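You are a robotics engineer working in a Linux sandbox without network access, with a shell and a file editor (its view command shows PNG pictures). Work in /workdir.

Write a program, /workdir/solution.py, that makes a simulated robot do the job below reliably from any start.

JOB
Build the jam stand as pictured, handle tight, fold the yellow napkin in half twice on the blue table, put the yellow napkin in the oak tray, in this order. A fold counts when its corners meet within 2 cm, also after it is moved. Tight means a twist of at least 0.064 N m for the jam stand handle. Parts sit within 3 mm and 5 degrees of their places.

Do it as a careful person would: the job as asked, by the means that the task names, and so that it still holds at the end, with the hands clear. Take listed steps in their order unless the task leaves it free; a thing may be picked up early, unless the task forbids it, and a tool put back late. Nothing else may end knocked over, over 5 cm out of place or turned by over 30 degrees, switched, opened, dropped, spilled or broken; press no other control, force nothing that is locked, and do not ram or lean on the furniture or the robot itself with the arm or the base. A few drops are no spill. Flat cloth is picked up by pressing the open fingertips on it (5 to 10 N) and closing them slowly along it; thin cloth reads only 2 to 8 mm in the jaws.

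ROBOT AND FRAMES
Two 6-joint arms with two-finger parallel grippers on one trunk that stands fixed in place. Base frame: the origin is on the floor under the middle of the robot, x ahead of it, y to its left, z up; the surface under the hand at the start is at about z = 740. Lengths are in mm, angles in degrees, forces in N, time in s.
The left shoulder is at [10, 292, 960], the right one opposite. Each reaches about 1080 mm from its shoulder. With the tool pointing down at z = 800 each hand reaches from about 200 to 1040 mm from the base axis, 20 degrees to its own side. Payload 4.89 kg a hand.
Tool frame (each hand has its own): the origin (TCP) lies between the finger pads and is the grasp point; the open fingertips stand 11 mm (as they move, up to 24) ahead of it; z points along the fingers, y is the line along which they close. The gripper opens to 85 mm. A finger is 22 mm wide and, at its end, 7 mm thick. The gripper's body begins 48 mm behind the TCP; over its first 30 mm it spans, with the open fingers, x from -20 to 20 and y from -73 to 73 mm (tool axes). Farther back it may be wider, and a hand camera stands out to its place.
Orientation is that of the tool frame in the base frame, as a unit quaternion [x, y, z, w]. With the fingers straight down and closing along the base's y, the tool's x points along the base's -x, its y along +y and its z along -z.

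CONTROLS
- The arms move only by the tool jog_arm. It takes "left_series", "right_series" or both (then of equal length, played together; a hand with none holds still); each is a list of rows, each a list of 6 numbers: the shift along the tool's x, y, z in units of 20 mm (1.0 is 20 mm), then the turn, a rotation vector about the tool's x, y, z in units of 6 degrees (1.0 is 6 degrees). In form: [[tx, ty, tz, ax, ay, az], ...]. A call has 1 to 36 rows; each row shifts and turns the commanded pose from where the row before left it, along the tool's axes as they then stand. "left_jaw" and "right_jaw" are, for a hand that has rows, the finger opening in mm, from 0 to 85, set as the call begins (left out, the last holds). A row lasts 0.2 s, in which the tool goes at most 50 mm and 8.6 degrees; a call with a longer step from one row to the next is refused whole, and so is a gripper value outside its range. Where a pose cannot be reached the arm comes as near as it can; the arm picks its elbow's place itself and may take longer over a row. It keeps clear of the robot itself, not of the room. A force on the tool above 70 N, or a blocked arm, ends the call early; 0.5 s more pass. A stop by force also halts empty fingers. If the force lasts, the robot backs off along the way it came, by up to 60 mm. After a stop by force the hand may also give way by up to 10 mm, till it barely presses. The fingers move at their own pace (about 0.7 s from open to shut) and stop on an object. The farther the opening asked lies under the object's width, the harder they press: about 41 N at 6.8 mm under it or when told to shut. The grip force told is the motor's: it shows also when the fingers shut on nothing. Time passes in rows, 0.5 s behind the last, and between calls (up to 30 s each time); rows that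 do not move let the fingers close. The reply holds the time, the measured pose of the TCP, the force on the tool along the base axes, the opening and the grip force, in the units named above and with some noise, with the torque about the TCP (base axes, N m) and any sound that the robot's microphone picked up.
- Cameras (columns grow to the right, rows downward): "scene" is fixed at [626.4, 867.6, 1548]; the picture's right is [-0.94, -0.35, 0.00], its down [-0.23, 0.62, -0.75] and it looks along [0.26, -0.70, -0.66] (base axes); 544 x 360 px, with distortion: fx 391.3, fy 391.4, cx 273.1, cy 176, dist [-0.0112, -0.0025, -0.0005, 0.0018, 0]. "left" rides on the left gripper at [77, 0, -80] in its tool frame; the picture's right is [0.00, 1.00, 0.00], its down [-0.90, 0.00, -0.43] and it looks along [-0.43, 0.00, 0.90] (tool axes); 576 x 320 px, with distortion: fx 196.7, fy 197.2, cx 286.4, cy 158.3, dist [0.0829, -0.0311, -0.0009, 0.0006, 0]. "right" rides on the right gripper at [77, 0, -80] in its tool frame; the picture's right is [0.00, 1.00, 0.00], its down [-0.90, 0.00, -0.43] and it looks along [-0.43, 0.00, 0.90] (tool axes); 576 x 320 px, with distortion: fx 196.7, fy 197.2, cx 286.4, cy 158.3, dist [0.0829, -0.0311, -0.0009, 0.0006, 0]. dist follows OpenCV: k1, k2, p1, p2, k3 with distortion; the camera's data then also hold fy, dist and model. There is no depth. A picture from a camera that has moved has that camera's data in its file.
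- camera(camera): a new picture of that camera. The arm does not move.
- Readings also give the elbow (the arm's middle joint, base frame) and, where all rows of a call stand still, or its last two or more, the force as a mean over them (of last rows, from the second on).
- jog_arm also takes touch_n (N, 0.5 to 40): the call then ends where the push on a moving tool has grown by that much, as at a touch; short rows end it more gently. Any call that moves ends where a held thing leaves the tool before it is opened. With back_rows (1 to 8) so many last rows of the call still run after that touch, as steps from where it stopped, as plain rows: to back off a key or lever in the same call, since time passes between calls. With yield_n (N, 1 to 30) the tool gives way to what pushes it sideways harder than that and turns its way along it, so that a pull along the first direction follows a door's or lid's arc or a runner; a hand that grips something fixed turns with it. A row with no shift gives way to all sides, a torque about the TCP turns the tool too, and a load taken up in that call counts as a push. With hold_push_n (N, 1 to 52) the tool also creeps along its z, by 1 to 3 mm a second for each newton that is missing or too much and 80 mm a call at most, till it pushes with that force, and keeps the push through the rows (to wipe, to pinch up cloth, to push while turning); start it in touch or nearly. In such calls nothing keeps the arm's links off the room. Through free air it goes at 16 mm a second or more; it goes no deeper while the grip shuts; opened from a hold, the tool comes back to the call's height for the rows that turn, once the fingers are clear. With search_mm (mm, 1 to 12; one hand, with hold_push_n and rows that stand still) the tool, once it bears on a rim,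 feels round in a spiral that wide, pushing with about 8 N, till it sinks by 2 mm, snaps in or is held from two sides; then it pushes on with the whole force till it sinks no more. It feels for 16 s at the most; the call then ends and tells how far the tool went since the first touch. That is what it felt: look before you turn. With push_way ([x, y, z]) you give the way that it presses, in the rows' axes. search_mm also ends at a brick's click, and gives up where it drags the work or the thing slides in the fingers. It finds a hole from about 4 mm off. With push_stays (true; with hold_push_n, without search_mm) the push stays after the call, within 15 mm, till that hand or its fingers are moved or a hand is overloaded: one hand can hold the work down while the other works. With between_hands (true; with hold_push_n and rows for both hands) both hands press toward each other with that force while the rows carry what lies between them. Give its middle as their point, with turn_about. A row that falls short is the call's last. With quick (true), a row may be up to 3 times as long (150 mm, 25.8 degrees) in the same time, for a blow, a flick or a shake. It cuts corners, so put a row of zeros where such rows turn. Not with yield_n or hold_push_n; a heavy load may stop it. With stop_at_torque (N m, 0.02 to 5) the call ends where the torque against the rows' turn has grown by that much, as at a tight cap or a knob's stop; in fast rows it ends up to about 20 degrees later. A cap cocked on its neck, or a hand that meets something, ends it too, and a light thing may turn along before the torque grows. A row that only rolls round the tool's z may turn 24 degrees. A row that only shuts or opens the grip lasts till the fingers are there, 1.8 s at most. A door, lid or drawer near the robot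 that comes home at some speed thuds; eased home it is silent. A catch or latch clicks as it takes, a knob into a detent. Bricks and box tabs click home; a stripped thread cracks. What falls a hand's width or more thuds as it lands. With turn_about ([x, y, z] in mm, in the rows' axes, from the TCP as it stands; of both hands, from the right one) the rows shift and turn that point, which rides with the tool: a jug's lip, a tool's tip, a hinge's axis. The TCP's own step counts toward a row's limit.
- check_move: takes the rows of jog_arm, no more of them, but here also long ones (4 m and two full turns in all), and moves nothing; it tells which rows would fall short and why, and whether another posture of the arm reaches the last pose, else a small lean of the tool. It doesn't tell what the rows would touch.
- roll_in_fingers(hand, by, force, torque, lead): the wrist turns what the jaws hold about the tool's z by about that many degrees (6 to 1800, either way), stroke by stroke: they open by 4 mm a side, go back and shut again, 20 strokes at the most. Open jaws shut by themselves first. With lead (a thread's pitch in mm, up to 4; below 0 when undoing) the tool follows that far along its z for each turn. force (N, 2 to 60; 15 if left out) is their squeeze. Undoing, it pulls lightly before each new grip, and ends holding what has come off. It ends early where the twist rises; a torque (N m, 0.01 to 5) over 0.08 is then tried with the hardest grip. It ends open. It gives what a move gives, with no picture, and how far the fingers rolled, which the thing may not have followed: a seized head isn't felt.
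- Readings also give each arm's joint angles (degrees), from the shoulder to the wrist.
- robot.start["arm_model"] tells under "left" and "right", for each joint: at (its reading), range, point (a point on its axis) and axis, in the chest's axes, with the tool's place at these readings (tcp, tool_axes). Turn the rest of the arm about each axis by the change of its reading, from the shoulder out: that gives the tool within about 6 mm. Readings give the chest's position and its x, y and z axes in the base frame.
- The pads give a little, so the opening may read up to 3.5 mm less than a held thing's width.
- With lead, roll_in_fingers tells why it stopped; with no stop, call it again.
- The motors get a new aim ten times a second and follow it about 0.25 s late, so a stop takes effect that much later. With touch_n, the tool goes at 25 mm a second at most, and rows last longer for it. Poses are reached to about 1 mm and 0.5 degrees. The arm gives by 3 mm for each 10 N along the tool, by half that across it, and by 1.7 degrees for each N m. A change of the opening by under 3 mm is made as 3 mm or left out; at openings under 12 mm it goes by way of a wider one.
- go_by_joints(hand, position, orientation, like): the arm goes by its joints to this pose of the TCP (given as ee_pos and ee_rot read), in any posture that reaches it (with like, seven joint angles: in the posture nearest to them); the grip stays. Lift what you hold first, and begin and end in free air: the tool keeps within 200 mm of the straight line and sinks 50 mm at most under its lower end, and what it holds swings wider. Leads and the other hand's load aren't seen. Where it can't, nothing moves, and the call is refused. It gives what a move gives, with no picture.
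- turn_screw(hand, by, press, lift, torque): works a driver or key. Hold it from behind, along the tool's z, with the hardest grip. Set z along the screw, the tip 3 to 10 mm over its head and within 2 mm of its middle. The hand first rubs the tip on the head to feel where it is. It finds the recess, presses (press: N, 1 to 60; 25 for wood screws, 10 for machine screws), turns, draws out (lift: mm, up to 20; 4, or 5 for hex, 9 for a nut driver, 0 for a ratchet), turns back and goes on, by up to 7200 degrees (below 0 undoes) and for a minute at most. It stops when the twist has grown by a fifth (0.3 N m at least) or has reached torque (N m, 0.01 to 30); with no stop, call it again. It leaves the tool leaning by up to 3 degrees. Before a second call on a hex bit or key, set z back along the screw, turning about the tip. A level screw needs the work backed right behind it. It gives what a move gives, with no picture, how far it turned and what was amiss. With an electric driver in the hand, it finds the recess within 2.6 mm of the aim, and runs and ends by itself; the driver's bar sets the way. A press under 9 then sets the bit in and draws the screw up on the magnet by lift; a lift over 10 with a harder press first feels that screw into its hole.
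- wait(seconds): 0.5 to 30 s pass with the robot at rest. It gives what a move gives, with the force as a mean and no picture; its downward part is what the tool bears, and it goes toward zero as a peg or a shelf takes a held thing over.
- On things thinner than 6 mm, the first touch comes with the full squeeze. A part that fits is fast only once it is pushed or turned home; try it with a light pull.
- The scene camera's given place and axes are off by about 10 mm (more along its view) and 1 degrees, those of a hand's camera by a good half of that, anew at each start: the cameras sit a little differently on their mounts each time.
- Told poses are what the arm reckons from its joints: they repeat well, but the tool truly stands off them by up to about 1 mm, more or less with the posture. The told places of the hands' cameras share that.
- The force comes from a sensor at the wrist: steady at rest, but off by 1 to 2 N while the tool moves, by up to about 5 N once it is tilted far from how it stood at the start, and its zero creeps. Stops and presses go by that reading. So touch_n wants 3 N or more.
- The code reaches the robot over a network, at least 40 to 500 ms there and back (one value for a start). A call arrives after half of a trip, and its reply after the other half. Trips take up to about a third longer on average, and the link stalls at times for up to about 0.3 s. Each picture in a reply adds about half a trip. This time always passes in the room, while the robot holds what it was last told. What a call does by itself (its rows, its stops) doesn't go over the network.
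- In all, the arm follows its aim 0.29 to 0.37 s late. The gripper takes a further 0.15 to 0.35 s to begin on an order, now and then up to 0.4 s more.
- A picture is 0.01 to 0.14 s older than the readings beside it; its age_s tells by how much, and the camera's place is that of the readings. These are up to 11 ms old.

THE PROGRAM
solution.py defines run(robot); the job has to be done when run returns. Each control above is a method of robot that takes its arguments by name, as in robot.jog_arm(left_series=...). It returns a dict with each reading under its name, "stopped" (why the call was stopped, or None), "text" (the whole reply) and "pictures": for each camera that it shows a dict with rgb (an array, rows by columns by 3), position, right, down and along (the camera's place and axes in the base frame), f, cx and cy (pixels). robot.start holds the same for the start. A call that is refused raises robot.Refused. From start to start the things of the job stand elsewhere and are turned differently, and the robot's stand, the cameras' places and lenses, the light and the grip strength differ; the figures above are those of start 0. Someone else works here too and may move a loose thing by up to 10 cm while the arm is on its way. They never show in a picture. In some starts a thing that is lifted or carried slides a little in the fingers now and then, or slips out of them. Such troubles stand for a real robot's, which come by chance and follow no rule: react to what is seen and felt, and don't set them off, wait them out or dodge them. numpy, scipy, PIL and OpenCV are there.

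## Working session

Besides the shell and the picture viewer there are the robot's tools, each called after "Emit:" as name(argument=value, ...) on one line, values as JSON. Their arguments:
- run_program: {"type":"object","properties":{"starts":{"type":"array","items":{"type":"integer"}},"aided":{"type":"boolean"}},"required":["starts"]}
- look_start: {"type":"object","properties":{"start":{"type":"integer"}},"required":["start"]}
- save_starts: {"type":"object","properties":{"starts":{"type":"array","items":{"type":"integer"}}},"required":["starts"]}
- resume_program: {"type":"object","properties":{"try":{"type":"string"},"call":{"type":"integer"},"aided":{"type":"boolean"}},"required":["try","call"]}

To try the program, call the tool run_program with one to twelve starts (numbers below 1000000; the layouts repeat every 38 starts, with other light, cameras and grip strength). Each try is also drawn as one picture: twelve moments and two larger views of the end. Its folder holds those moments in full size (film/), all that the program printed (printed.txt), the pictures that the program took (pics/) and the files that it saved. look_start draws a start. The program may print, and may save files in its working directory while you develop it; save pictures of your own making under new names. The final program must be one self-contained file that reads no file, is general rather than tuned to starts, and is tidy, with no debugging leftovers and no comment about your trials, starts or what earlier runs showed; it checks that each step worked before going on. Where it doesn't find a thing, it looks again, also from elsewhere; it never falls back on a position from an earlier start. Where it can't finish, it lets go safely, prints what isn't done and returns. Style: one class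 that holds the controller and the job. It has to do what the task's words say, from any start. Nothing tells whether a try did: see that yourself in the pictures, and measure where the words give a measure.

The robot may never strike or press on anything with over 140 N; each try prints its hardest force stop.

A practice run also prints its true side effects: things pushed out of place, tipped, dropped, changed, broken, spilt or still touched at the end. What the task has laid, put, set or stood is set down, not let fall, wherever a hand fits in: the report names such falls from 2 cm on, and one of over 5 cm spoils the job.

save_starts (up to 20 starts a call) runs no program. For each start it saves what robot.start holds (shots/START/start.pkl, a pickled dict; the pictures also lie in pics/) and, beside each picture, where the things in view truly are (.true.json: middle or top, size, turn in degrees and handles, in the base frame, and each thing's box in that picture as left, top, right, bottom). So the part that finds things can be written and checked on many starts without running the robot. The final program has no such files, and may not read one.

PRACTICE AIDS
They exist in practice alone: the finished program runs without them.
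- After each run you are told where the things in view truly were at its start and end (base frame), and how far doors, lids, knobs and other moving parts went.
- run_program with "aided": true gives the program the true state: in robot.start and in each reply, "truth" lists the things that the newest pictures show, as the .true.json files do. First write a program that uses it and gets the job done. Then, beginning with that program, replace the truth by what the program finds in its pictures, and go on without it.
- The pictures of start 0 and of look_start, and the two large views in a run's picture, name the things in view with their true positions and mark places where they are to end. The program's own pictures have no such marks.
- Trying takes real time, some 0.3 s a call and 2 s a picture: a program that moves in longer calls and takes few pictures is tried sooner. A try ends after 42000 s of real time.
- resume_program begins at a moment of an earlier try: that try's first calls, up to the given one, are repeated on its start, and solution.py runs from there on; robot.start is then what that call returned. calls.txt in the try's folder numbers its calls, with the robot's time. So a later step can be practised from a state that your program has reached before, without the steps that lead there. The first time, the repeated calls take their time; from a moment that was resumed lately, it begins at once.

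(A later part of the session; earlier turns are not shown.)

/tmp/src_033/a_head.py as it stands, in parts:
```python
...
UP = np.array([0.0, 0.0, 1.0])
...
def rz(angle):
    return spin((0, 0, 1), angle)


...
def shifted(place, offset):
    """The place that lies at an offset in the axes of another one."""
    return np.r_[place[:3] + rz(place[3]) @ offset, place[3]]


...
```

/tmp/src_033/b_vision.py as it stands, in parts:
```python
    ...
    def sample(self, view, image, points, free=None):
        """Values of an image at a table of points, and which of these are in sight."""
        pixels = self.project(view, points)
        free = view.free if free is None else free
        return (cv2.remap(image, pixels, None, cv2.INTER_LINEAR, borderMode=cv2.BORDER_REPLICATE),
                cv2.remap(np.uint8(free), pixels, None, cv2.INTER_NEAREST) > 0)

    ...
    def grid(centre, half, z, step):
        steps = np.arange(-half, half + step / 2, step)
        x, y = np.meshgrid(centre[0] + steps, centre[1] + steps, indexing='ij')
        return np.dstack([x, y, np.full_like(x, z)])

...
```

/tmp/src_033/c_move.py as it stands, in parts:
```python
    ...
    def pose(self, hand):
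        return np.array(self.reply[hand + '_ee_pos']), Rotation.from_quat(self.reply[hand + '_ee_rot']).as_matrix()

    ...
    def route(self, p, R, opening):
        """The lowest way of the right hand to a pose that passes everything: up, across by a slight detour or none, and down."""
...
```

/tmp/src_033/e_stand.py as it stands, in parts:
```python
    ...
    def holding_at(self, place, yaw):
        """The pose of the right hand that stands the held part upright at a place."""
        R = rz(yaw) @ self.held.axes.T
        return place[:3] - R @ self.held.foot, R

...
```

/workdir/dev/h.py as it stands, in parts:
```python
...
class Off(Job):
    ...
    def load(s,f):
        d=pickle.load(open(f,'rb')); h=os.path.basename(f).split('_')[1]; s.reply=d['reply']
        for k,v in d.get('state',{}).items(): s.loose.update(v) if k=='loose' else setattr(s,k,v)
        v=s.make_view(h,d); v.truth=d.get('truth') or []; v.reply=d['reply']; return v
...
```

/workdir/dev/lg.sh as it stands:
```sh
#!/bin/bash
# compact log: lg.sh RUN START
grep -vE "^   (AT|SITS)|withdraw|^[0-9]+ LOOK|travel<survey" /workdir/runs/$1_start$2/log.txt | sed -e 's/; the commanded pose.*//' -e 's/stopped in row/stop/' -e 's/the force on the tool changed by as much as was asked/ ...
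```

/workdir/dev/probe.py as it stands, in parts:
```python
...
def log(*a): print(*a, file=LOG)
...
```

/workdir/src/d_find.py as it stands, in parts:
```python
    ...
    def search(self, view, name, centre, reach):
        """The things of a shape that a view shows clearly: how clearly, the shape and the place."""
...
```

```bash
cd /workdir; dev/lg.sh 033 2011 | grep -v FIT | sed -n 8,95p | cut -c1-120; grep -n -i 'left the tool\|HITCH' runs/033_start20*/log.txt | grep -v 2011 | cut -c1-200
```

```text
11 calibrate [758.9, 16.7, 882.6] F [-0.4, 0.9, -1.6] w 85.2 0.1 
13 calibrate [738.2, -33.1, 1001.7] F [0.7, -0.2, -0.7] w 85.2 0.0 
 MOUNT [-2.3 1.8 -2.3 0.1 -0.1 0. ]
 PLAN handle [ 962.3 -285.2 740. -73.1] True 4 4
16 travel<take_lying<stand_handle [965.8, -321.0, 842.8] F [0.44, 0.85, -1.02] w 60.4 0.0 
 PLAN handle [ 962.4 -285.3 740. -72.5] True 4 4
18 take_lying<stand_handle [967.2, -308.4, 795.2] F [0.4, 0.9, -0.6] w 20.4 0.2 
19 take_lying<stand_handle [966.2, -300.5, 766.9] F [0.3, 1.0, 0.3] w 20.4 0.6 stop 15 : T
20 grip<take_lying<stand_handle [966.3, -300.5, 766.9] F [0.39, 1.02, -0.56] w 9.6 42.1 
21 take_lying<stand_handle [967.1, -313.5, 815.8] F [0.7, 0.6, -0.9] w 9.6 42.3 
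22 travel<bring<stand_handle [660.6, -279.8, 869.7] F [1.2, -0.67, -4.11] w 9.6 42.2 
24 touch_down<stand_handle [673.0, -266.4, 850.0] F [1.4, -1.6, -4.3] w 9.6 41.8 
25 touch_down<stand_handle [673.1, -265.1, 835.6] F [1.6, -1.2, -3.8] w 9.6 42.0 stop 10 : T
 TOUCH -1.0
26 touch_down<seat<stand_handle [673.4, -279.9, 852.1] F [1.5, -0.5, -3.7] w 9.6 41.4 
27 touch_down<seat<stand_handle [672.9, -280.4, 838.5] F [2.0, -1.2, -1.5] w 9.6 42.1 stop 9 : T
 TOUCH -0.1
28 release<stand_handle [672.8, -280.4, 838.5] F [1.91, -1.2, -2.12] w 23.2 0.0 
29 release<stand_handle [616.6, -284.4, 857.3] F [1.8, -0.8, -4.0] w 23.2 0.0 
32 travel<tighten_handle [687.3, -277.6, 955.5] F [0.34, 0.21, -0.45] w 85.2 0.1 
34 L 88.2 tighten_handle [685.1, -215.0, 792.5] F [-1.7, -0.1, -0.4] w 0.0 30.1 
35 L 90.8 tighten_handle [684.6, -215.3, 774.3] F [-1.3, -0.1, 0.7] w 0.0 30.6 stop 9 (left hand): T
36 L 92.3 tighten_handle [684.5, -215.1, 774.1] F [-2.96, 1.43, 9.75] w 0.0 30.4 
37 tighten_handle [687.7, -278.4, 873.3] F [0.1, -0.3, 1.0] w 45.1 0.1 
38 tighten_handle [687.7, -278.8, 874.0] F [1.22, -0.95, 2.23] w 27.6 19.8 
39 tighten_handle [687.0, -278.9, 873.0] F [-0.02, 0.54, -0.72] w 40.8 0.0 the twist at the wrist rose to the torque ask
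40 tighten_handle [687.1, -278.4, 932.6] F [0.3, -0.6, -0.1] w 49.9 0.1 
41 L 178.1 tighten_handle [583.4, 330.9, 1037.5] F [0.1, -0.7, 0.0] w 0.0 30.6 
44 travel<take_standing [835.9, -199.3, 857.3] F [0.26, 0.29, -0.58] w 72.0 0.0 
46 come_down<take_standing [835.5, -201.3, 797.8] F [0.3, -0.4, 0.4] w 72.0 0.2 
47 grip<take_standing [835.5, -201.3, 798.0] F [0.3, -0.4, 0.59] w 55.2 41.5 
48 take_standing [835.5, -201.4, 820.1] F [0.7, 0.0, -2.2] w 55.2 41.5 
49 travel<bring [694.3, -227.1, 841.3] F [1.02, 0.14, -2.47] w 55.2 40.9 
51 td [693.9, -226.0, 827.7] F [0.3, 0.7, -1.8] w 55.2 41.4 
52 td [695.1, -225.5, 811.1] F [0.1, -0.2, -0.1] w 55.2 41.4 stop 12 : T
 TOUCH 0.1
53 release [695.1, -225.5, 811.1] F [0.19, -0.27, -0.96] w 70.0 0.1 
54 release [695.0, -225.6, 870.8] F [-0.1, 0.0, 0.6] w 70.0 0.0 
58 travel<take_standing [796.0, -334.9, 857.1] F [0.05, 0.2, -0.16] w 72.0 0.0 
60 come_down<take_standing [797.0, -334.5, 797.7] F [0.2, -0.1, -0.2] w 72.0 0.0 
61 grip<take_standing [797.0, -334.5, 797.8] F [0.81, -0.62, 1.02] w 55.6 42.0 
62 take_standing [796.8, -334.6, 819.3] F [0.3, 0.2, -2.4] w 55.6 41.6 
63 travel<bring [680.1, -329.9, 841.5] F [0.72, 0.59, -2.13] w 55.6 41.2 
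65 td [680.8, -330.0, 827.2] F [1.0, 0.0, -1.6] w 55.6 41.7 
66 td [680.4, -330.0, 818.5] F [1.0, -1.4, -0.4] w 55.6 41.5 stop 8 : T
 TOUCH 7.7
67 td [679.8, -328.5, 821.7] F [1.0, 0.3, -2.0] w 55.6 41.7 
68 td [680.0, -328.4, 820.1] F [0.5, 0.2, -1.9] w 55.6 42.1 stop 4 : T
 TOUCH 9.3
69 td [679.7, -330.7, 822.5] F [0.7, 0.7, -2.2] w 55.6 42.3 
70 td [679.5, -330.6, 810.9] F [1.1, -0.2, -1.7] w 55.6 41.9 stop 9 : T
 TOUCH 0.1
71 release [679.5, -330.6, 811.0] F [0.74, 0.0, -0.45] w 70.0 0.1 
72 release [679.1, -330.5, 871.2] F [0.2, 0.1, -0.1] w 70.0 0.0 
76 travel<take_standing [877.2, -296.0, 838.9] F [0.75, 0.59, -0.72] w 35.2 0.0 
78 come_down<take_standing [878.3, -295.0, 779.9] F [0.5, -0.4, 0.0] w 35.2 0.0 
79 grip<take_standing [878.2, -294.9, 779.3] F [0.83, -0.14, 0.26] w 17.2 38.0 
80 take_standing [878.3, -295.1, 801.8] F [0.9, 0.0, -0.4] w 17.2 38.1 
81 travel<bring [695.0, -225.5, 874.1] F [0.32, 0.04, -0.5] w 17.2 38.1 
83 td [694.8, -226.4, 861.0] F [0.6, 0.7, -0.2] w 17.2 38.4 
84 td [694.6, -226.2, 846.3] F [-0.1, 0.3, 0.6] w 17.2 38.7 stop 11 : T
 TOUCH -0.0
85 release [694.6, -226.2, 846.3] F [0.25, 0.51, -0.04] w 31.9 0.0 
86 release [694.5, -226.2, 906.0] F [0.0, 0.3, -0.2] w 31.9 0.0 
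90 travel<take_standing [945.7, -409.3, 838.8] F [0.64, 0.18, 0.08] w 35.2 0.1 
92 come_down<take_standing [947.1, -409.8, 779.6] F [1.2, 1.0, -0.1] w 35.2 0.1 
93 grip<take_standing [947.1, -409.8, 779.7] F [1.12, 1.09, 0.15] w 17.6 39.7 
94 take_standing [946.6, -409.9, 801.1] F [0.6, 0.3, -0.7] w 17.6 39.6 
95 travel<bring [680.8, -330.9, 873.8] F [0.24, 0.12, -0.92] w 17.6 39.3 
97 td [680.4, -330.3, 860.4] F [0.3, 0.4, 0.7] w 17.6 39.3 
98 td [680.6, -330.5, 846.8] F [0.5, 0.8, 0.9] w 17.6 39.6 stop 10 : T
 TOUCH 0.1
99 release [680.6, -330.5, 846.8] F [0.51, 0.75, 0.48] w 31.9 0.1 
100 release [680.3, -330.4, 906.8] F [-0.2, 0.2, -0.3] w 31.9 0.1 
104 travel<stance [899.7, -438.0, 892.4] F [0.57, -0.04, -0.19] w 85.2 0.1 
106 travel<take_standing [822.8, -433.0, 911.4] F [0.16, 0.33, -0.42] w 40.4 0.0 
108 come_down<take_standing [824.0, -432.8, 852.4] F [0.1, -0.2, 0.2] w 40.4 0.1 
109 grip<take_standing [824.1, -432.9, 852.7] F [0.08, -0.05, 0.4] w 23.6 40.3 
110 take_standing [824.1, -433.0, 874.3] F [0.2, -0.1, -0.9] w 24.8 17.9 
111 travel<bring [718.9, -282.5, 890.4] F [0.58, 0.4, -0.46] w 22.3 36.7 
113 td [719.2, -283.6, 877.5] F [0.6, 0.4, 0.2] w 22.3 36.4 
114 td [719.6, -283.9, 851.3] F [1.0, 0.9, 0.5] w 22.3 36.3 stop 17 : T
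 TOUCH -1.4
115 release [719.6, -283.9, 851.3] F [0.77, 0.8, 0.07] w 37.9 0.1 
116 release [719.4, -283.5, 911.4] F [0.2, 0.3, -0.6] w 37.9 0.1 
117 travel<stance<straighten_spoon [795.9, -293.6, 891.9] F [1.33, 0.35, -0.33] w 85.2 0.1 
119 travel<straighten_spoon [718.4, -282.5, 911.6] F [0.45, 0.83, -0.47] w 40.4 0.0 
120 come_down<straighten_spoon [719.8, -282.5, 852.3] F [0.1, 0.4, 0.3] w 40.4 0.1 
runs/033_start2003/log.txt:112:HITCH Hitch('the raspberry is not in the jaws')
runs/033_start2005/log.txt:328:HITCH Hitch('the corners of the napkin are not all in the jaws')
runs/033_start2007/log.txt:150:HITCH Hitch('the lid is not in the jaws')
```

View /workdir/runs/033_start2005/film.png

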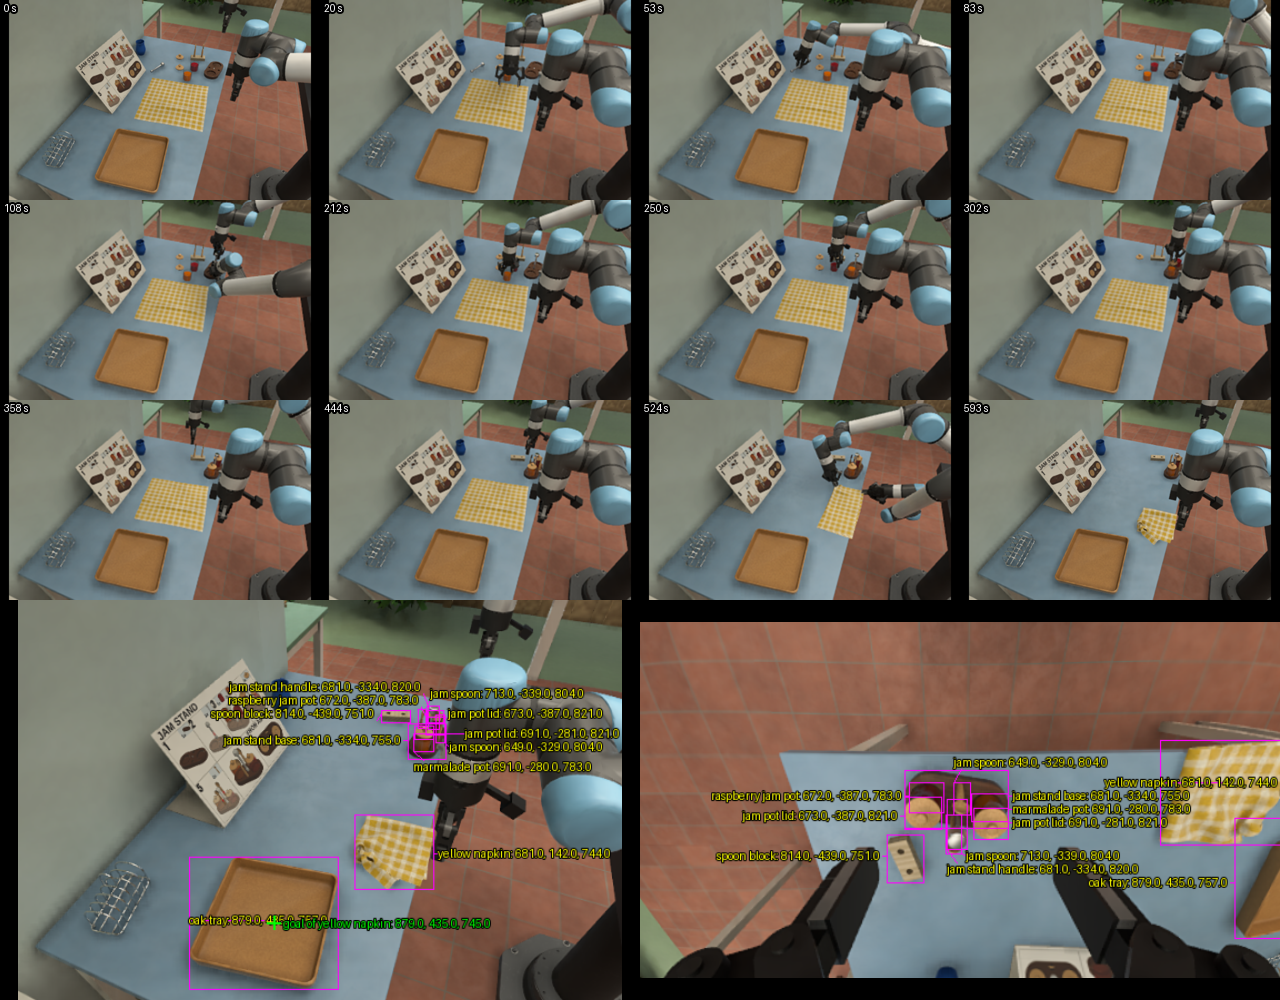

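```bash
cd /workdir; for f in runs/03[0-3]_start*/log.txt; do python - $f <<'E'
import sys,re
f=sys.argv[1]; L=open(f).read().split('\n')
i=[k for k,l in enumerate(L) if re.match(r'\d+ R \S+ fold_again ',l)]
if i:
    k=i[0]
    g=lambda l: re.sub(r'^\d+ [LR] \S+ \S+ ','',l)[:70]
    cl=[l for l in L[:k] if 'CLOTH' in l][-1]
    m=re.findall(r'[-\d.]+',cl)
    rim=[l for l in L[:k] if 'take_at_edge' in l]
    print(f[5:19],'| tk',re.findall(r'\[(.*?)\]',rim[1])[0][:6],re.findall(r'w (\S+)',rim[-1])[0],'| L',g(L[k-1]),'| R',g(L[k]),'| sz',m[4:6])
E
done | sed 's/  */ /g'; diff <(sed -n '/def fold_again/,/def find_tray/p' /tmp/src_031pre/f_napkin.py) <(sed -n '/def fold_again/,/def find_tray/p' src/f_napkin.py)
```

```text
031_start1000/ | tk 594.0, 2.0 | L [577.5, 184.7, 763.1] F [-1.4, -3.0, -1.3] w 2.0 38.7 | R [734.8, 180.9, 772.7] F [-0.6, 0.5, 1.2] w 2.0 35.3 | sz ['157.6', '350.']
031_start1001/ | tk 594.2, 2.0 | L [574.8, 185.9, 763.8] F [-2.6, 1.9, 0.6] w 2.0 36.2 | R [735.7, 181.0, 773.6] F [-1.2, -1.2, 1.0] w 2.0 35.7 | sz ['160.6', '351.5']
031_start1002/ | tk 594.5, 2.1 | L [573.4, 186.2, 762.4] F [-1.0, 3.8, -1.2] w 2.1 43.9 | R [733.5, 183.5, 772.9] F [0.0, -0.3, 0.7] w 2.1 40.7 | sz ['159.1', '350.']
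031_start1003/ | tk 594.3, 2.0 | L [574.2, 184.2, 763.5] F [0.8, -0.6, 1.6] w 2.0 39.9 | R [734.5, 180.7, 773.1] F [0.6, 0.4, 1.4] w 2.0 39.5 | sz ['159.1', '348.5']
031_start1004/ | tk 594.4, 2.1 | L [575.0, 187.7, 762.2] F [-1.6, -0.4, 1.2] w 2.1 36.7 | R [734.2, 182.1, 773.4] F [0.3, 0.1, -0.1] w 2.1 33.8 | sz ['160.6', '351.5']
031_start1005/ | tk 593.4, 1.9 | L [576.5, 186.5, 760.8] F [-1.8, -3.0, 0.5] w 1.9 41.8 | R [733.9, 180.9, 773.2] F [-0.7, 0.1, 1.7] w 1.9 41.1 | sz ['159.1', '350.']
031_start1006/ | tk 594.0, 2.0 | L [574.2, 184.7, 762.8] F [1.6, -0.3, -0.2] w 2.0 37.7 | R [734.8, 179.8, 773.7] F [0.4, -0.2, 0.7] w 2.0 35.2 | sz ['159.1', '351.5']
031_start1007/ | tk 594.3, 2.0 | L [573.8, 183.3, 762.8] F [0.5, -3.4, 2.2] w 2.0 33.7 | R [733.5, 180.1, 772.9] F [1.7, -0.8, -1.7] w 2.0 33.9 | sz ['159.1', '350.']
031_start1008/ | tk 594.3, 1.9 | L [573.8, 183.7, 762.0] F [2.5, 0.8, -1.8] w 1.9 44.7 | R [733.1, 178.9, 773.7] F [1.0, -0.3, 0.6] w 1.9 41.3 | sz ['159.1', '348.5']
031_start1009/ | tk 594.5, 2.0 | L [576.6, 186.6, 763.4] F [2.3, -0.1, 0.3] w 2.0 37.0 | R [735.2, 181.3, 772.6] F [0.7, -1.0, 0.0] w 2.0 37.4 | sz ['159.1', '351.5']
031_start1010/ | tk 593.8, 2.1 | L [573.7, 184.6, 761.7] F [-2.6, -2.1, 1.7] w 2.1 39.8 | R [732.6, 180.1, 772.9] F [-0.2, 0.3, 0.1] w 2.1 34.0 | sz ['157.6', '350.']
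031_start1011/ | tk 594.4, 1.9 | L [574.0, 186.0, 762.4] F [-0.8, -3.4, -0.8] w 1.9 36.6 | R [733.7, 180.8, 773.2] F [0.5, -0.2, 0.6] w 1.9 33.1 | sz ['159.1', '350.']
032_start1002/ | tk 594.7, 2.1 | L [576.4, 188.1, 763.0] F [-0.9, 3.5, -1.0] w 2.1 44.1 | R [733.7, 182.1, 773.2] F [-0.2, -0.4, 0.5] w 2.1 43.9 | sz ['159.1', '351.5']
032_start1003/ | tk 594.0, 2.0 | L [575.4, 186.3, 762.5] F [1.8, -1.6, 1.5] w 2.0 39.4 | R [734.1, 181.5, 772.7] F [0.4, 0.0, 0.9] w 2.0 40.1 | sz ['160.6', '350.']
032_start1012/ | tk 594.3, 2.0 | L [577.0, 187.7, 763.0] F [2.1, 0.1, 1.9] w 2.0 41.6 | R [734.6, 180.6, 773.3] F [-0.7, -1.9, -0.1] w 2.0 42.3 | sz ['159.1', '350.']
032_start1013/ | tk 594.1, 2.0 | L [576.7, 188.5, 763.2] F [1.5, -2.6, 1.0] w 2.0 37.5 | R [732.9, 182.1, 773.2] F [-0.5, 0.1, 0.4] w 2.0 33.2 | sz ['157.6', '350.']
032_start1014/ | tk 594.1, 2.0 | L [576.1, 188.3, 761.6] F [-0.4, -1.7, -0.9] w 2.0 44.0 | R [733.4, 181.0, 773.6] F [0.1, -0.4, 0.4] w 2.0 41.2 | sz ['159.1', '350.']
032_start1015/ | tk 593.7, 2.1 | L [580.4, 193.0, 763.3] F [-1.6, -0.9, -1.2] w 2.1 34.8 | R [733.7, 180.9, 772.3] F [-0.2, -1.0, 0.4] w 2.1 32.2 | sz ['159.1', '350.']
032_start1016/ | tk 593.2, 2.0 | L [579.5, 189.9, 761.6] F [-0.8, -0.9, -0.5] w 2.0 41.8 | R [733.8, 181.2, 773.9] F [-0.3, 0.1, -0.1] w 2.0 38.3 | sz ['159.1', '350.']
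032_start1017/ | tk 594.4, 2.1 | L [578.9, 193.2, 762.6] F [3.3, 1.5, 0.8] w 2.1 43.5 | R [733.7, 180.9, 772.8] F [0.1, 0.6, 1.2] w 2.1 38.3 | sz ['157.6', '351.5']
032_start1018/ | tk 594.8, 2.0 | L [574.9, 186.9, 762.0] F [1.5, 0.5, 0.4] w 2.0 33.7 | R [734.0, 181.7, 771.0] F [0.2, 0.4, 0.2] w 2.0 27.0 | sz ['157.6', '350.']
032_start1019/ | tk 594.0, 2.0 | L [576.4, 184.7, 762.4] F [0.7, 0.8, -0.5] w 2.0 42.1 | R [734.4, 179.6, 773.1] F [1.2, 0.0, 0.5] w 2.0 41.4 | sz ['159.1', '348.5']
032_start1020/ | tk 593.9, 1.9 | L [578.5, 191.3, 762.4] F [-3.3, 0.6, 0.8] w 1.9 41.7 | R [734.4, 180.5, 773.4] F [0.2, -1.1, 0.2] w 1.9 39.8 | sz ['160.6', '350.']
032_start1021/ | tk 593.6, 2.1 | L [575.9, 188.4, 763.0] F [0.1, -1.9, 0.7] w 2.1 42.4 | R [731.2, 181.0, 772.7] F [0.7, 0.1, 1.8] w 2.1 41.3 | sz ['156.1', '350.']
033_start2000/ | tk 593.8, 2.0 | L [576.9, 189.0, 763.9] F [-0.3, 0.6, 0.3] w 2.0 31.5 | R [732.6, 180.3, 772.9] F [0.6, -0.2, -0.2] w 2.0 31.7 | sz ['156.1', '351.5']
033_start2001/ | tk 594.1, 2.1 | L [578.0, 192.0, 763.5] F [-1.7, 4.3, -2.7] w 2.1 41.7 | R [735.5, 181.3, 772.8] F [-0.3, -0.9, 0.9] w 2.1 39.7 | sz ['160.6', '350.']
033_start2002/ | tk 593.4, 2.0 | L [582.4, 190.3, 759.4] F [-0.4, 2.0, -1.2] w 2.0 43.9 | R [732.9, 181.3, 773.2] F [0.0, 0.3, 1.5] w 2.0 39.4 | sz ['157.6', '350.']
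033_start2003/ | tk 593.9, 2.0 | L [577.5, 190.5, 761.7] F [0.3, -0.9, -0.6] w 2.0 33.2 | R [732.9, 179.6, 773.1] F [-1.1, 0.1, 1.2] w 2.0 32.1 | sz ['157.6', '350.']
033_start2004/ | tk 594.1, 2.1 | L [578.6, 191.2, 761.4] F [1.9, 0.0, 1.7] w 2.1 33.2 | R [735.4, 179.8, 773.5] F [-0.8, -0.5, 0.4] w 2.1 24.5 | sz ['160.6', '350.']
033_start2005/ | tk 594.0, 2.0 | L [578.4, 189.8, 761.8] F [6.5, -1.2, 1.2] w 1.5 39.1 | R [731.6, 182.2, 774.9] F [-8.5, -1.7, 3.5] w 2.0 35.7 | sz ['159.1', '356.1']
033_start2006/ | tk 594.4, 1.9 | L [578.9, 190.8, 762.2] F [-0.5, -0.2, 3.0] w 1.9 35.7 | R [734.8, 180.2, 773.3] F [-0.3, -1.3, 0.7] w 1.9 26.6 | sz ['159.1', '351.5']
033_start2007/ | tk 593.5, 2.0 | L [578.6, 191.8, 762.6] F [-1.5, -1.8, -1.4] w 2.0 36.6 | R [733.9, 179.6, 771.8] F [0.7, -0.2, 0.6] w 2.0 31.9 | sz ['159.1', '350.']
033_start2008/ | tk 594.0, 2.1 | L [576.2, 190.6, 762.7] F [-2.5, -1.2, -0.5] w 2.1 35.4 | R [734.1, 181.5, 772.1] F [-1.2, 0.4, 0.9] w 2.1 26.4 | sz ['159.1', '351.5']
033_start2009/ | tk 594.8, 1.9 | L [577.8, 187.2, 761.9] F [-1.5, -2.4, 1.9] w 1.9 36.6 | R [734.8, 181.3, 772.5] F [-0.8, 0.2, 0.4] w 1.9 28.0 | sz ['159.1', '350.']
033_start2010/ | tk 594.5, 2.0 | L [578.2, 189.0, 762.1] F [-0.8, -1.5, -4.1] w 2.0 35.7 | R [733.9, 181.1, 773.4] F [0.9, -1.2, -0.4] w 2.0 29.3 | sz ['159.1', '351.5']
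4c4
<         start, span, width = right + INSET, left - right - 2 * INSET - 2, self.crest[1, 1] - self.crest[0, 1] - 2
---
>         start, span, width = right + INSET, left - right - 2 * INSET + 4, self.crest[1, 1] - self.crest[0, 1] - 2
14c14
<             ways['left'].append(self.by_tips((self.table_edge - 2 - done, start + span * done, z + 3 + 11 * done), level @ rz(-angle)))
---
>             ways['left'].append(self.by_tips((self.table_edge - 2 + 2 * done, start + span * done, z + 3 + 11 * done), level @ rz(-angle)))
```

```bash
cd /workdir/dev; ls ../runs/033_start2005/*.pkl | tail -8; ls ../runs/033_start2005/film; cat > v31.py <<'E'
from h import *
from PIL import Image
rows=[]
for s in sys.argv[1:]:
    ims=[]
    for pat in ('*look_at_napkin-fold_once*','*look_at_napkin-fold_again*'):
        f=sorted(glob.glob(f'../runs/{s}/{pat}'))[0]
        j=Off(); v=j.load(f)
        pts=j.grid((700,60),240,742,0.6)[::-1,::-1][130:650]
        ims.append(j.sample(v,v.rgb,np.ascontiguousarray(pts))[0].astype(np.uint8))
    rows.append(np.hstack(ims))
Image.fromarray(np.vstack(rows)).save('/tmp/o.png')
E
python v31.py 033_start2005 033_start2004
```

```text
../runs/033_start2005/p161_left_calibrate-fold_once.pkl
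../runs/033_start2005/p163_left_calibrate-fold_once.pkl
../runs/033_start2005/p165_left_calibrate-fold_once.pkl
../runs/033_start2005/p168_left_fold_once.pkl
../runs/033_start2005/p169_right_fold_once.pkl
../runs/033_start2005/p180_left_look_at_napkin-fold_once.pkl
../runs/033_start2005/p193_right_look_at_napkin-fold_again.pkl
../runs/033_start2005/p195_right_find_tray-lay_in_tray.pkl
00_0s.png
01_20s.png
02_53s.png
03_83s.png
04_108s.png
05_212s.png
06_250s.png
07_302s.png
08_358s.png
09_444s.png
10_524s.png
11_593s.png
```

View /tmp/o.png

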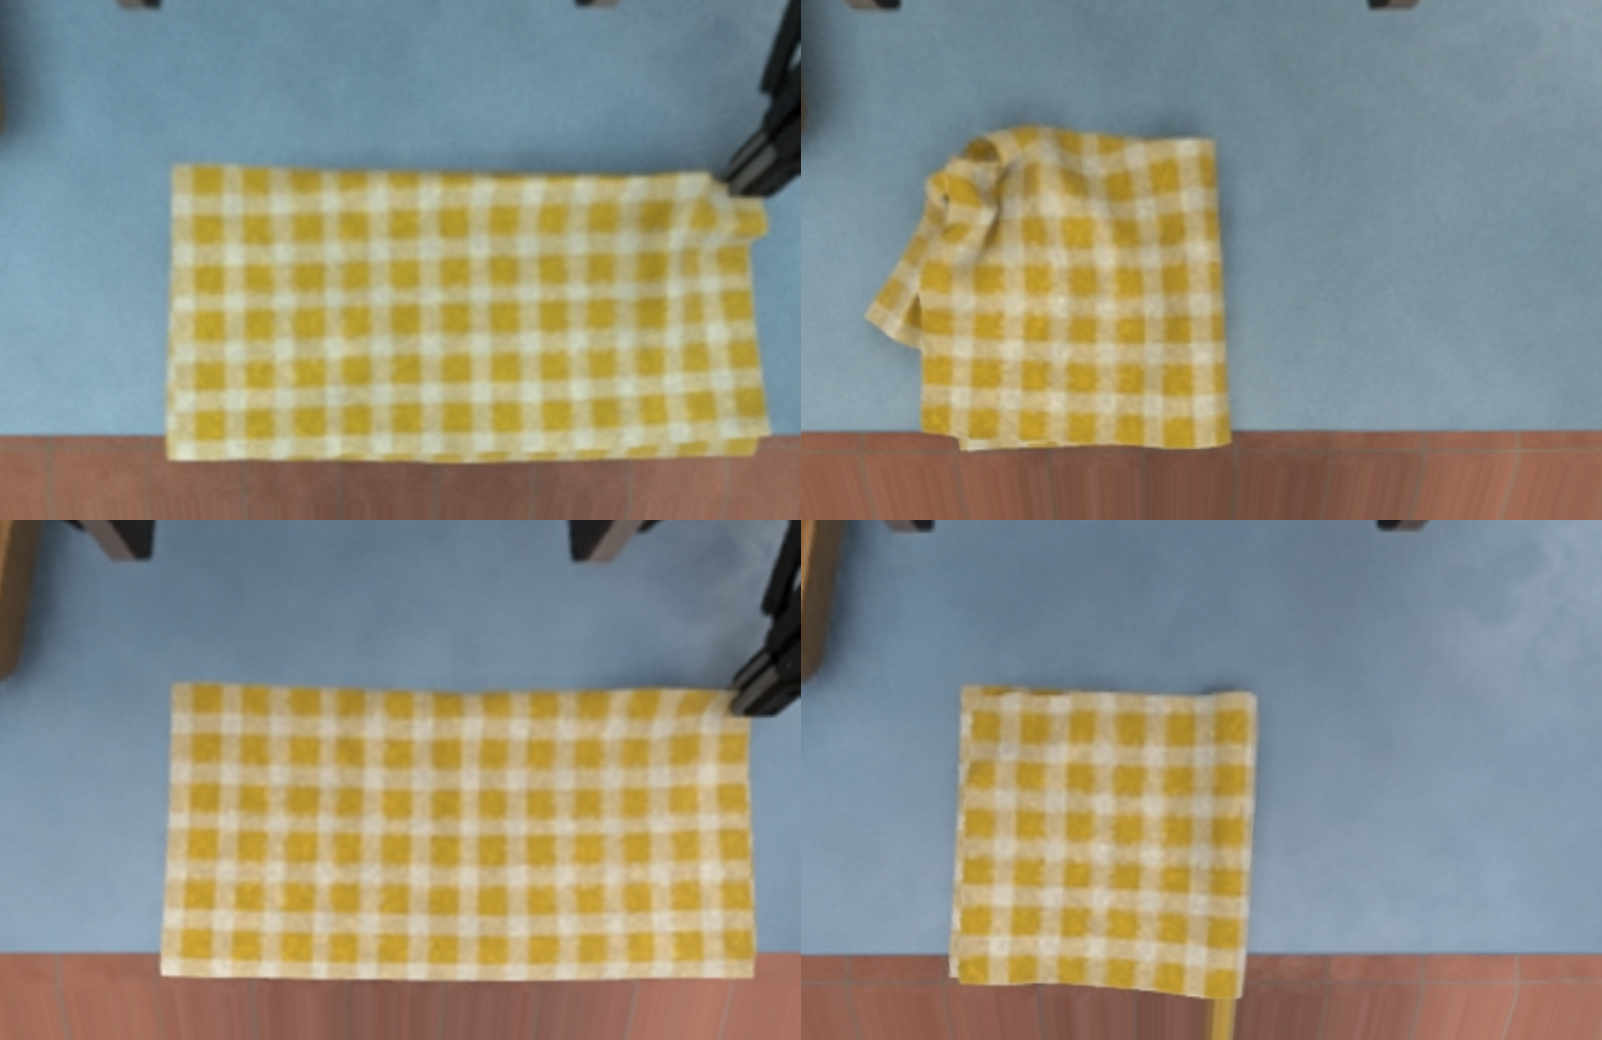

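```bash
cd /workdir; cat > dev/nap14.py <<'E'
import sys,re,glob,numpy as np
np.set_printoptions(precision=1,suppress=True,linewidth=200)
C=np.array([[637,177],[679,-172],[1034,-129],[991,221.]]); c=C.mean(0)
u=(C[2]+C[3]-C[0]-C[1]); u/=np.linalg.norm(u); w=np.array([-u[1],u[0]]); yaw=np.degrees(np.arctan2(u[1],u[0]))
print(c,yaw,(C-c)@u,(C-c)@w)
out=[]
for f in sorted(g for a in sys.argv[1:] for g in glob.glob(f'runs/{a}_start*/log.txt')):
    L=open(f).read().split('\n')
    i=[k for k,l in enumerate(L) if 'pinch_up' in l]
    if not i: continue
    k=i[0]
    P=[np.array(eval(re.search(r'\[.*?\]',L[q]).group())[:2])-c for q in (k,k+1)]
    cl=[[float(x) for x in re.findall(r'-?[\d.]+',l)] for l in L[:k] if 'CLOTH' in l]
    six,two=cl[-4],cl[-3]
    r=np.r_[(np.array(six[:2])-c),six[3]-yaw,six[4:6],(np.array(two[:2])-c),two[3]-yaw,P[0]@u,P[1]@u,176-P[0]@w,176+P[1]@w]
    out.append(r); print(f[5:19],r[:5],r[5:8],'along L R',r[8:10],'inset',r[10:])
out=np.array(out); print(out.mean(0)); print(out.std(0)); print(abs(out-out.mean(0)).max(0))
E
python dev/nap14.py 031 032 033
```

```text
[835.2  24.2] 6.995680723178972 [-178.2 -179.   178.6  178.6] [ 175.8 -175.8 -176.3  176.3]Traceback (most recent call last):
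  File "/workdir/dev/nap14.py", line 13, in <module>
    cl=[[float(x) for x in re.findall(r'-?[\d.]+',l)] for l in L[:k] if 'CLOTH' in l]
         ~~~~~^^^
ValueError: could not convert string to float: '.'
```

```bash
cd /workdir; sed -i "s/-?\[\\\\d.\]+/-?\\\\d[\\\\d.]*/" dev/nap14.py; python dev/nap14.py 031 032 033
```

```text
[835.2  24.2] 6.995680723178972 [-178.2 -179.   178.6  178.6] [ 175.8 -175.8 -176.3  176.3]
031_start1000/ [  1.    1.6  -0.3 356.1 345.8] [ 1.2  1.1 -0.3] along L R [1.5 0.3] inset [13.5 12.2]
031_start1001/ [  1.8   0.9   0.1 357.5 347.1] [ 1.5 -1.6  0. ] along L R [1.8 2.7] inset [13.4 10.6]
031_start1002/ [ -0.8   2.1   0.1 356.5 346.2] [0.5 1.1 0.4] along L R [-0.4  1.6] inset [12.6 12.2]
031_start1003/ [  0.4   1.6  -0.2 354.7 344.9] [ 0.2  0.6 -0.3] along L R [1.1 0.4] inset [14.7 13. ]
031_start1004/ [  0.5   1.1   0.1 356.5 346.4] [ 1.  -0.8 -0.1] along L R [1.4 1.2] inset [14.  11.8]
031_start1005/ [  0.4   0.9   0.1 356.3 345.8] [ 1.1 -0.6 -0.1] along L R [2.3 1.1] inset [14.2 11.6]
031_start1006/ [ -0.   -0.1  -0.4 356.9 346.9] [ 0.4 -0.9 -0.3] along L R [ 1.9 -0.6] inset [14.3 12.7]
031_start1007/ [  1.1  -0.6   0.4 357.1 347.5] [ 1.4 -0.6 -0.2] along L R [1.7 1.4] inset [15.1 12.1]
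031_start1008/ [ -0.9  -0.1   0.1 355.6 345.6] [-0.  -1.1 -0.2] along L R [ 0.6 -0.3] inset [15.6 11.7]
031_start1009/ [  0.9   0.8   0.3 357.6 346.8] [ 1.  -0.1 -0.1] along L R [2.1 1.4] inset [14.  11.7]
031_start1010/ [ -1.    0.1   0.  355.5 346. ] [ 0.4 -0.6  0. ] along L R [0.3 0.2] inset [15.1 13.2]
031_start1011/ [ -0.4   0.8  -0.3 357.2 347. ] [ 0.6 -1.9  0. ] along L R [1.  1.3] inset [13.8 10.7]
032_start1002/ [ -0.5   2.1   0.1 356.9 346.7] [0.  1.1 0.4] along L R [-1.2  2. ] inset [11.3 12.8]
032_start1003/ [  0.6   1.4   0.3 355.6 345.3] [ 0.   0.8 -0.3] along L R [ 1.7 -0.2] inset [14.4 12.4]
032_start1012/ [  0.1   1.1   0.1 357.1 347.1] [ 0.9 -0.8  0.7] along L R [-0.3  2.7] inset [13.3 11.4]
032_start1013/ [ -0.6   1.2   0.1 356.9 346.6] [ 0.4 -0.4  0.1] along L R [0.4 1.6] inset [12.3 12.2]
032_start1014/ [ -1.1   0.2  -0.2 356.  346.1] [ 1.  -1.4  0.4] along L R [-0.2  2.1] inset [15.3 10.6]
032_start1015/ [ -0.8   0.9   0.2 355.7 345.8] [-0.1  0.1 -0.3] along L R [ 1.4 -1.4] inset [13.6 12.6]
032_start1016/ [ -0.2  -0.1   0.1 356.5 345.8] [ 0.2  0.6 -0.1] along L R [1.1 0.4] inset [12.9 13. ]
032_start1017/ [  0.4   1.6  -0.2 357.  347.2] [0.8 0.6 0. ] along L R [1.2 0.4] inset [13.5 12.7]
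032_start1018/ [ -0.8   2.4   0.1 355.4 345.6] [0.5 0.9 0.2] along L R [0.6 0.3] inset [13.7 12.9]
032_start1019/ [  1.    0.1   0.1 356.1 346. ] [ 1.4 -0.1 -0.3] along L R [2.6 0.8] inset [15.  12.6]
032_start1020/ [  1.5   0.4   0.3 357.4 346.5] [ 1.  -1.4 -0.2] along L R [2.6 0.9] inset [14.1 10.9]
032_start1021/ [ -2.    0.6  -0.2 355.  345.6] [ 0.5 -0.6  0.5] along L R [-0.7  3. ] inset [13.8 12.5]
033_start2000/ [ -1.4   0.1   0.5 356.2 345.9] [0.9 0.1 0.6] along L R [-1.2  3. ] inset [14.2 13.9]
033_start2001/ [  1.5   0.4  -0.2 357.8 347. ] [ 1.5  0.2 -0.2] along L R [2.1 1.5] inset [13.3 11.6]
033_start2002/ [ -1.5   0.9  -0.3 355.9 346.2] [-0.2 -0.1 -0.2] along L R [ 1.  -0.1] inset [13.  11.3]
033_start2003/ [ -1.    0.1   0.  355.  345.3] [-0.4 -0.2 -0.2] along L R [-0.2 -1.1] inset [15.1 12.2]
033_start2004/ [  1.   -0.1  -0.3 357.3 347.2] [ 1.  -1.4 -0.3] along L R [ 1.8 -0.3] inset [15.5 10.9]
033_start2005/ [  0.    0.8  -0.3 357.3 347. ] [ 1.9 -0.2  0.7] along L R [-0.7  3.8] inset [13.1 13.9]
033_start2006/ [  0.5   0.1   0.4 356.8 346.4] [ 0.2 -0.6 -0.4] along L R [ 0.6 -1.1] inset [14.6 13. ]
033_start2007/ [ -0.4   0.6   0.1 355.6 345.1] [ 1.  -0.4 -0.6] along L R [ 2.9 -0. ] inset [13.5 12.6]
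033_start2008/ [ -0.4   0.1   0.  357.3 347. ] [ 0.5 -0.6 -0.1] along L R [1. 1.] inset [12.6 11.1]
033_start2009/ [  1.1   1.6  -0.3 356.  346.8] [ 1.4  0.8 -0.3] along L R [3.6 1.3] inset [13.5 10.7]
033_start2010/ [  0.1  -0.4   0.3 357.8 347.3] [ 0.5 -1.4 -0.1] along L R [0.2 0.3] inset [14.3 11.5]
[  0.    0.7   0.  356.5 346.3   0.7  -0.3  -0.    1.    0.9  13.9  12.1]
[0.9 0.7 0.2 0.8 0.7 0.5 0.8 0.3 1.2 1.2 1.  0.9]
[2.  1.6 0.5 1.8 1.4 1.2 1.6 0.7 2.6 2.9 2.6 1.8]
```

```bash
cd /workdir; cat > dev/sp1.py <<'E'
import re,glob,sys
n=0
for f in sorted(glob.glob('runs/02[4-9]_start*/log.txt')+glob.glob('runs/03*_start*/log.txt')):
    L=[l for l in open(f).read().split('\n') if re.match(r'\d+ R ',l)]
    for k,l in enumerate(L):
        m=re.search(r' w (\S+) (\S+)',l)
        if 'grip<take_standing' in l and abs(float(m[1])-23.6)<2.5:
            seq=[]
            for q in L[k:]:
                if 'release' in q or 'withdraw' in q: break
                seq.append(tuple(map(float,re.search(r' w (\S+) (\S+)',q).groups())))
            n+=1
            w=[s[0] for s in seq]
            if max(w)-min(w)>0.35: print(f[5:-8],l.split()[0],[s for i,s in enumerate(seq) if i==0 or abs(s[0]-seq[i-1][0])>0.15], len(seq))
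print(n)
E
python dev/sp1.py; sed -n 130,140p runs/033_start2011/calls.txt | cut -c1-300
```

```text
029_start111 121 [(23.6, 34.3), (23.2, 32.8)] 5
029_start30 148 [(23.5, 34.9), (23.1, 33.1), (22.9, 32.9)] 5
029_start33 177 [(23.6, 34.0), (23.2, 32.3)] 5
030_start34 140 [(23.7, 37.1), (33.2, 0.1), (21.6, 37.3), (13.2, 6.9), (12.0, 4.2)] 27
030_start35 122 [(23.6, 31.1), (33.2, 0.1), (21.9, 31.4)] 41
030_start49 124 [(23.4, 36.1), (33.2, 0.1), (13.3, 0.0)] 5
030_start50 133 [(23.8, 37.6), (32.8, 0.1), (12.9, 0.2)] 5
030_start51 150 [(23.6, 33.7), (33.2, 0.0), (13.3, 0.1)] 5
030_start51 163 [(23.6, 30.1), (23.1, 30.2)] 27
030_start63 154 [(23.7, 40.0), (32.9, 0.1), (12.9, 0.1)] 5
030_start64 156 [(23.6, 29.2), (33.2, 0.0), (12.0, 0.0)] 5
030_start65 145 [(23.5, 38.8), (32.8, 0.0), (12.9, 0.1)] 5
030_start66 132 [(23.7, 36.4), (32.7, 0.0), (12.9, 0.1)] 4
030_start66 144 [(23.7, 35.6), (12.9, 0.1)] 20
030_start67 163 [(23.6, 39.5), (32.8, 0.0), (12.8, 0.0)] 4
030_start67 175 [(23.6, 41.9), (12.1, 0.0)] 37
030_start70 153 [(23.7, 31.4), (33.1, 0.1), (13.3, 0.1)] 5
032_start1002 151 [(23.4, 41.3), (32.9, 0.0), (12.9, 0.0)] 4
032_start1003 141 [(23.6, 35.5), (33.2, 0.0), (13.2, 0.1)] 5
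032_start1012 149 [(23.5, 37.3), (33.1, 0.0), (24.4, 41.4)] 41
032_start1014 123 [(23.6, 40.7), (32.8, 0.0), (22.0, 42.9)] 41
032_start1015 111 [(23.6, 32.7), (33.2, 0.1), (13.1, 0.0)] 5
032_start1016 105 [(23.5, 39.2), (32.6, 0.1), (12.9, 0.0)] 5
032_start1018 119 [(23.5, 31.9), (33.3, 0.0), (13.2, 0.1)] 5
032_start1019 105 [(23.5, 39.2), (32.8, 0.0), (22.0, 41.3)] 41
032_start1020 135 [(23.6, 41.1), (32.9, 0.1), (24.4, 40.7)] 41
032_start1021 117 [(23.6, 40.0), (32.9, 0.0), (12.7, 0.0)] 5
033_start2010 141 [(23.6, 33.9), (22.4, 30.0)] 5
033_start2011 109 [(23.6, 40.3), (24.8, 17.9), (22.3, 36.7)] 5
033_start2011 135 [(23.6, 37.9), (12.8, 0.0)] 3
121
130 378.8 s jog_arm
131 379.1 s camera
132 382.6 s jog_arm
133 382.8 s camera
134 386.7 s jog_arm
135 388.6 s jog_arm
136 390.3 s jog_arm
137 397.8 s jog_arm
138 399.7 s jog_arm
139 401.8 s jog_arm
140 403.2 s go_by_joints
```

```bash
cd /workdir/dev; cat > v32.py <<'E'
from h import *
j=Off(); f=glob.glob('../runs/033_start2011/p133_*')[0]; v=j.load(f)
j.robot.start=dict(j.robot.start)
print(j.riders, j.loose['base'])
blk=j.loose['block'][0]; pl=shifted(blk,(26,0,6))
R=j.pose('right')[1]; p=np.array([875.0,-435.6,852.4])
j.held=SimpleNamespace(name='spoon',foot=(pl[:3]-p)@R*(1,0,1),axes=R.T@rz(blk[3]),width=23.7)
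j.riders['block']=[]
j.aim['right']=(p+22*UP,R)
base=j.loose['base'][0]
q,S=j.holding_at(shifted(base,(-32,0,6)),base[3])
way=j.route(q+38*UP,S,23.6)
now=j.aim['right'][0]; n=0
for a,b in way:
    n+=int(np.linalg.norm(a-now)/30)+1; print(a,n); n+=2; now=a
E
python v32.py; ls ../runs/033_start2011/film
```

```text
{'base': [('handle', (0, 0, 22)), ('marmalade', (0, 53, 13)), ('raspberry', (0, -53, 13)), ('lid', (0, 53, 67)), ('lid', (0, -53, 67)), ('spoon', (32, 0, 6))], 'block': [('spoon', (26, 0, 6))]} [array([ 687.2 , -278.08,  740.  ,   -7.97])]
[ 875.  -435.6 1006.4] 5
[ 765.48 -354.54 1006.4 ] 12
[ 655.97 -273.49 1006.4 ] 19
[ 655.97 -273.49  890.4 ] 25
00_0s.png
01_19s.png
02_62s.png
03_80s.png
04_171s.png
05_218s.png
06_260s.png
07_326s.png
08_383s.png
09_447s.png
10_572s.png
11_663s.png
```

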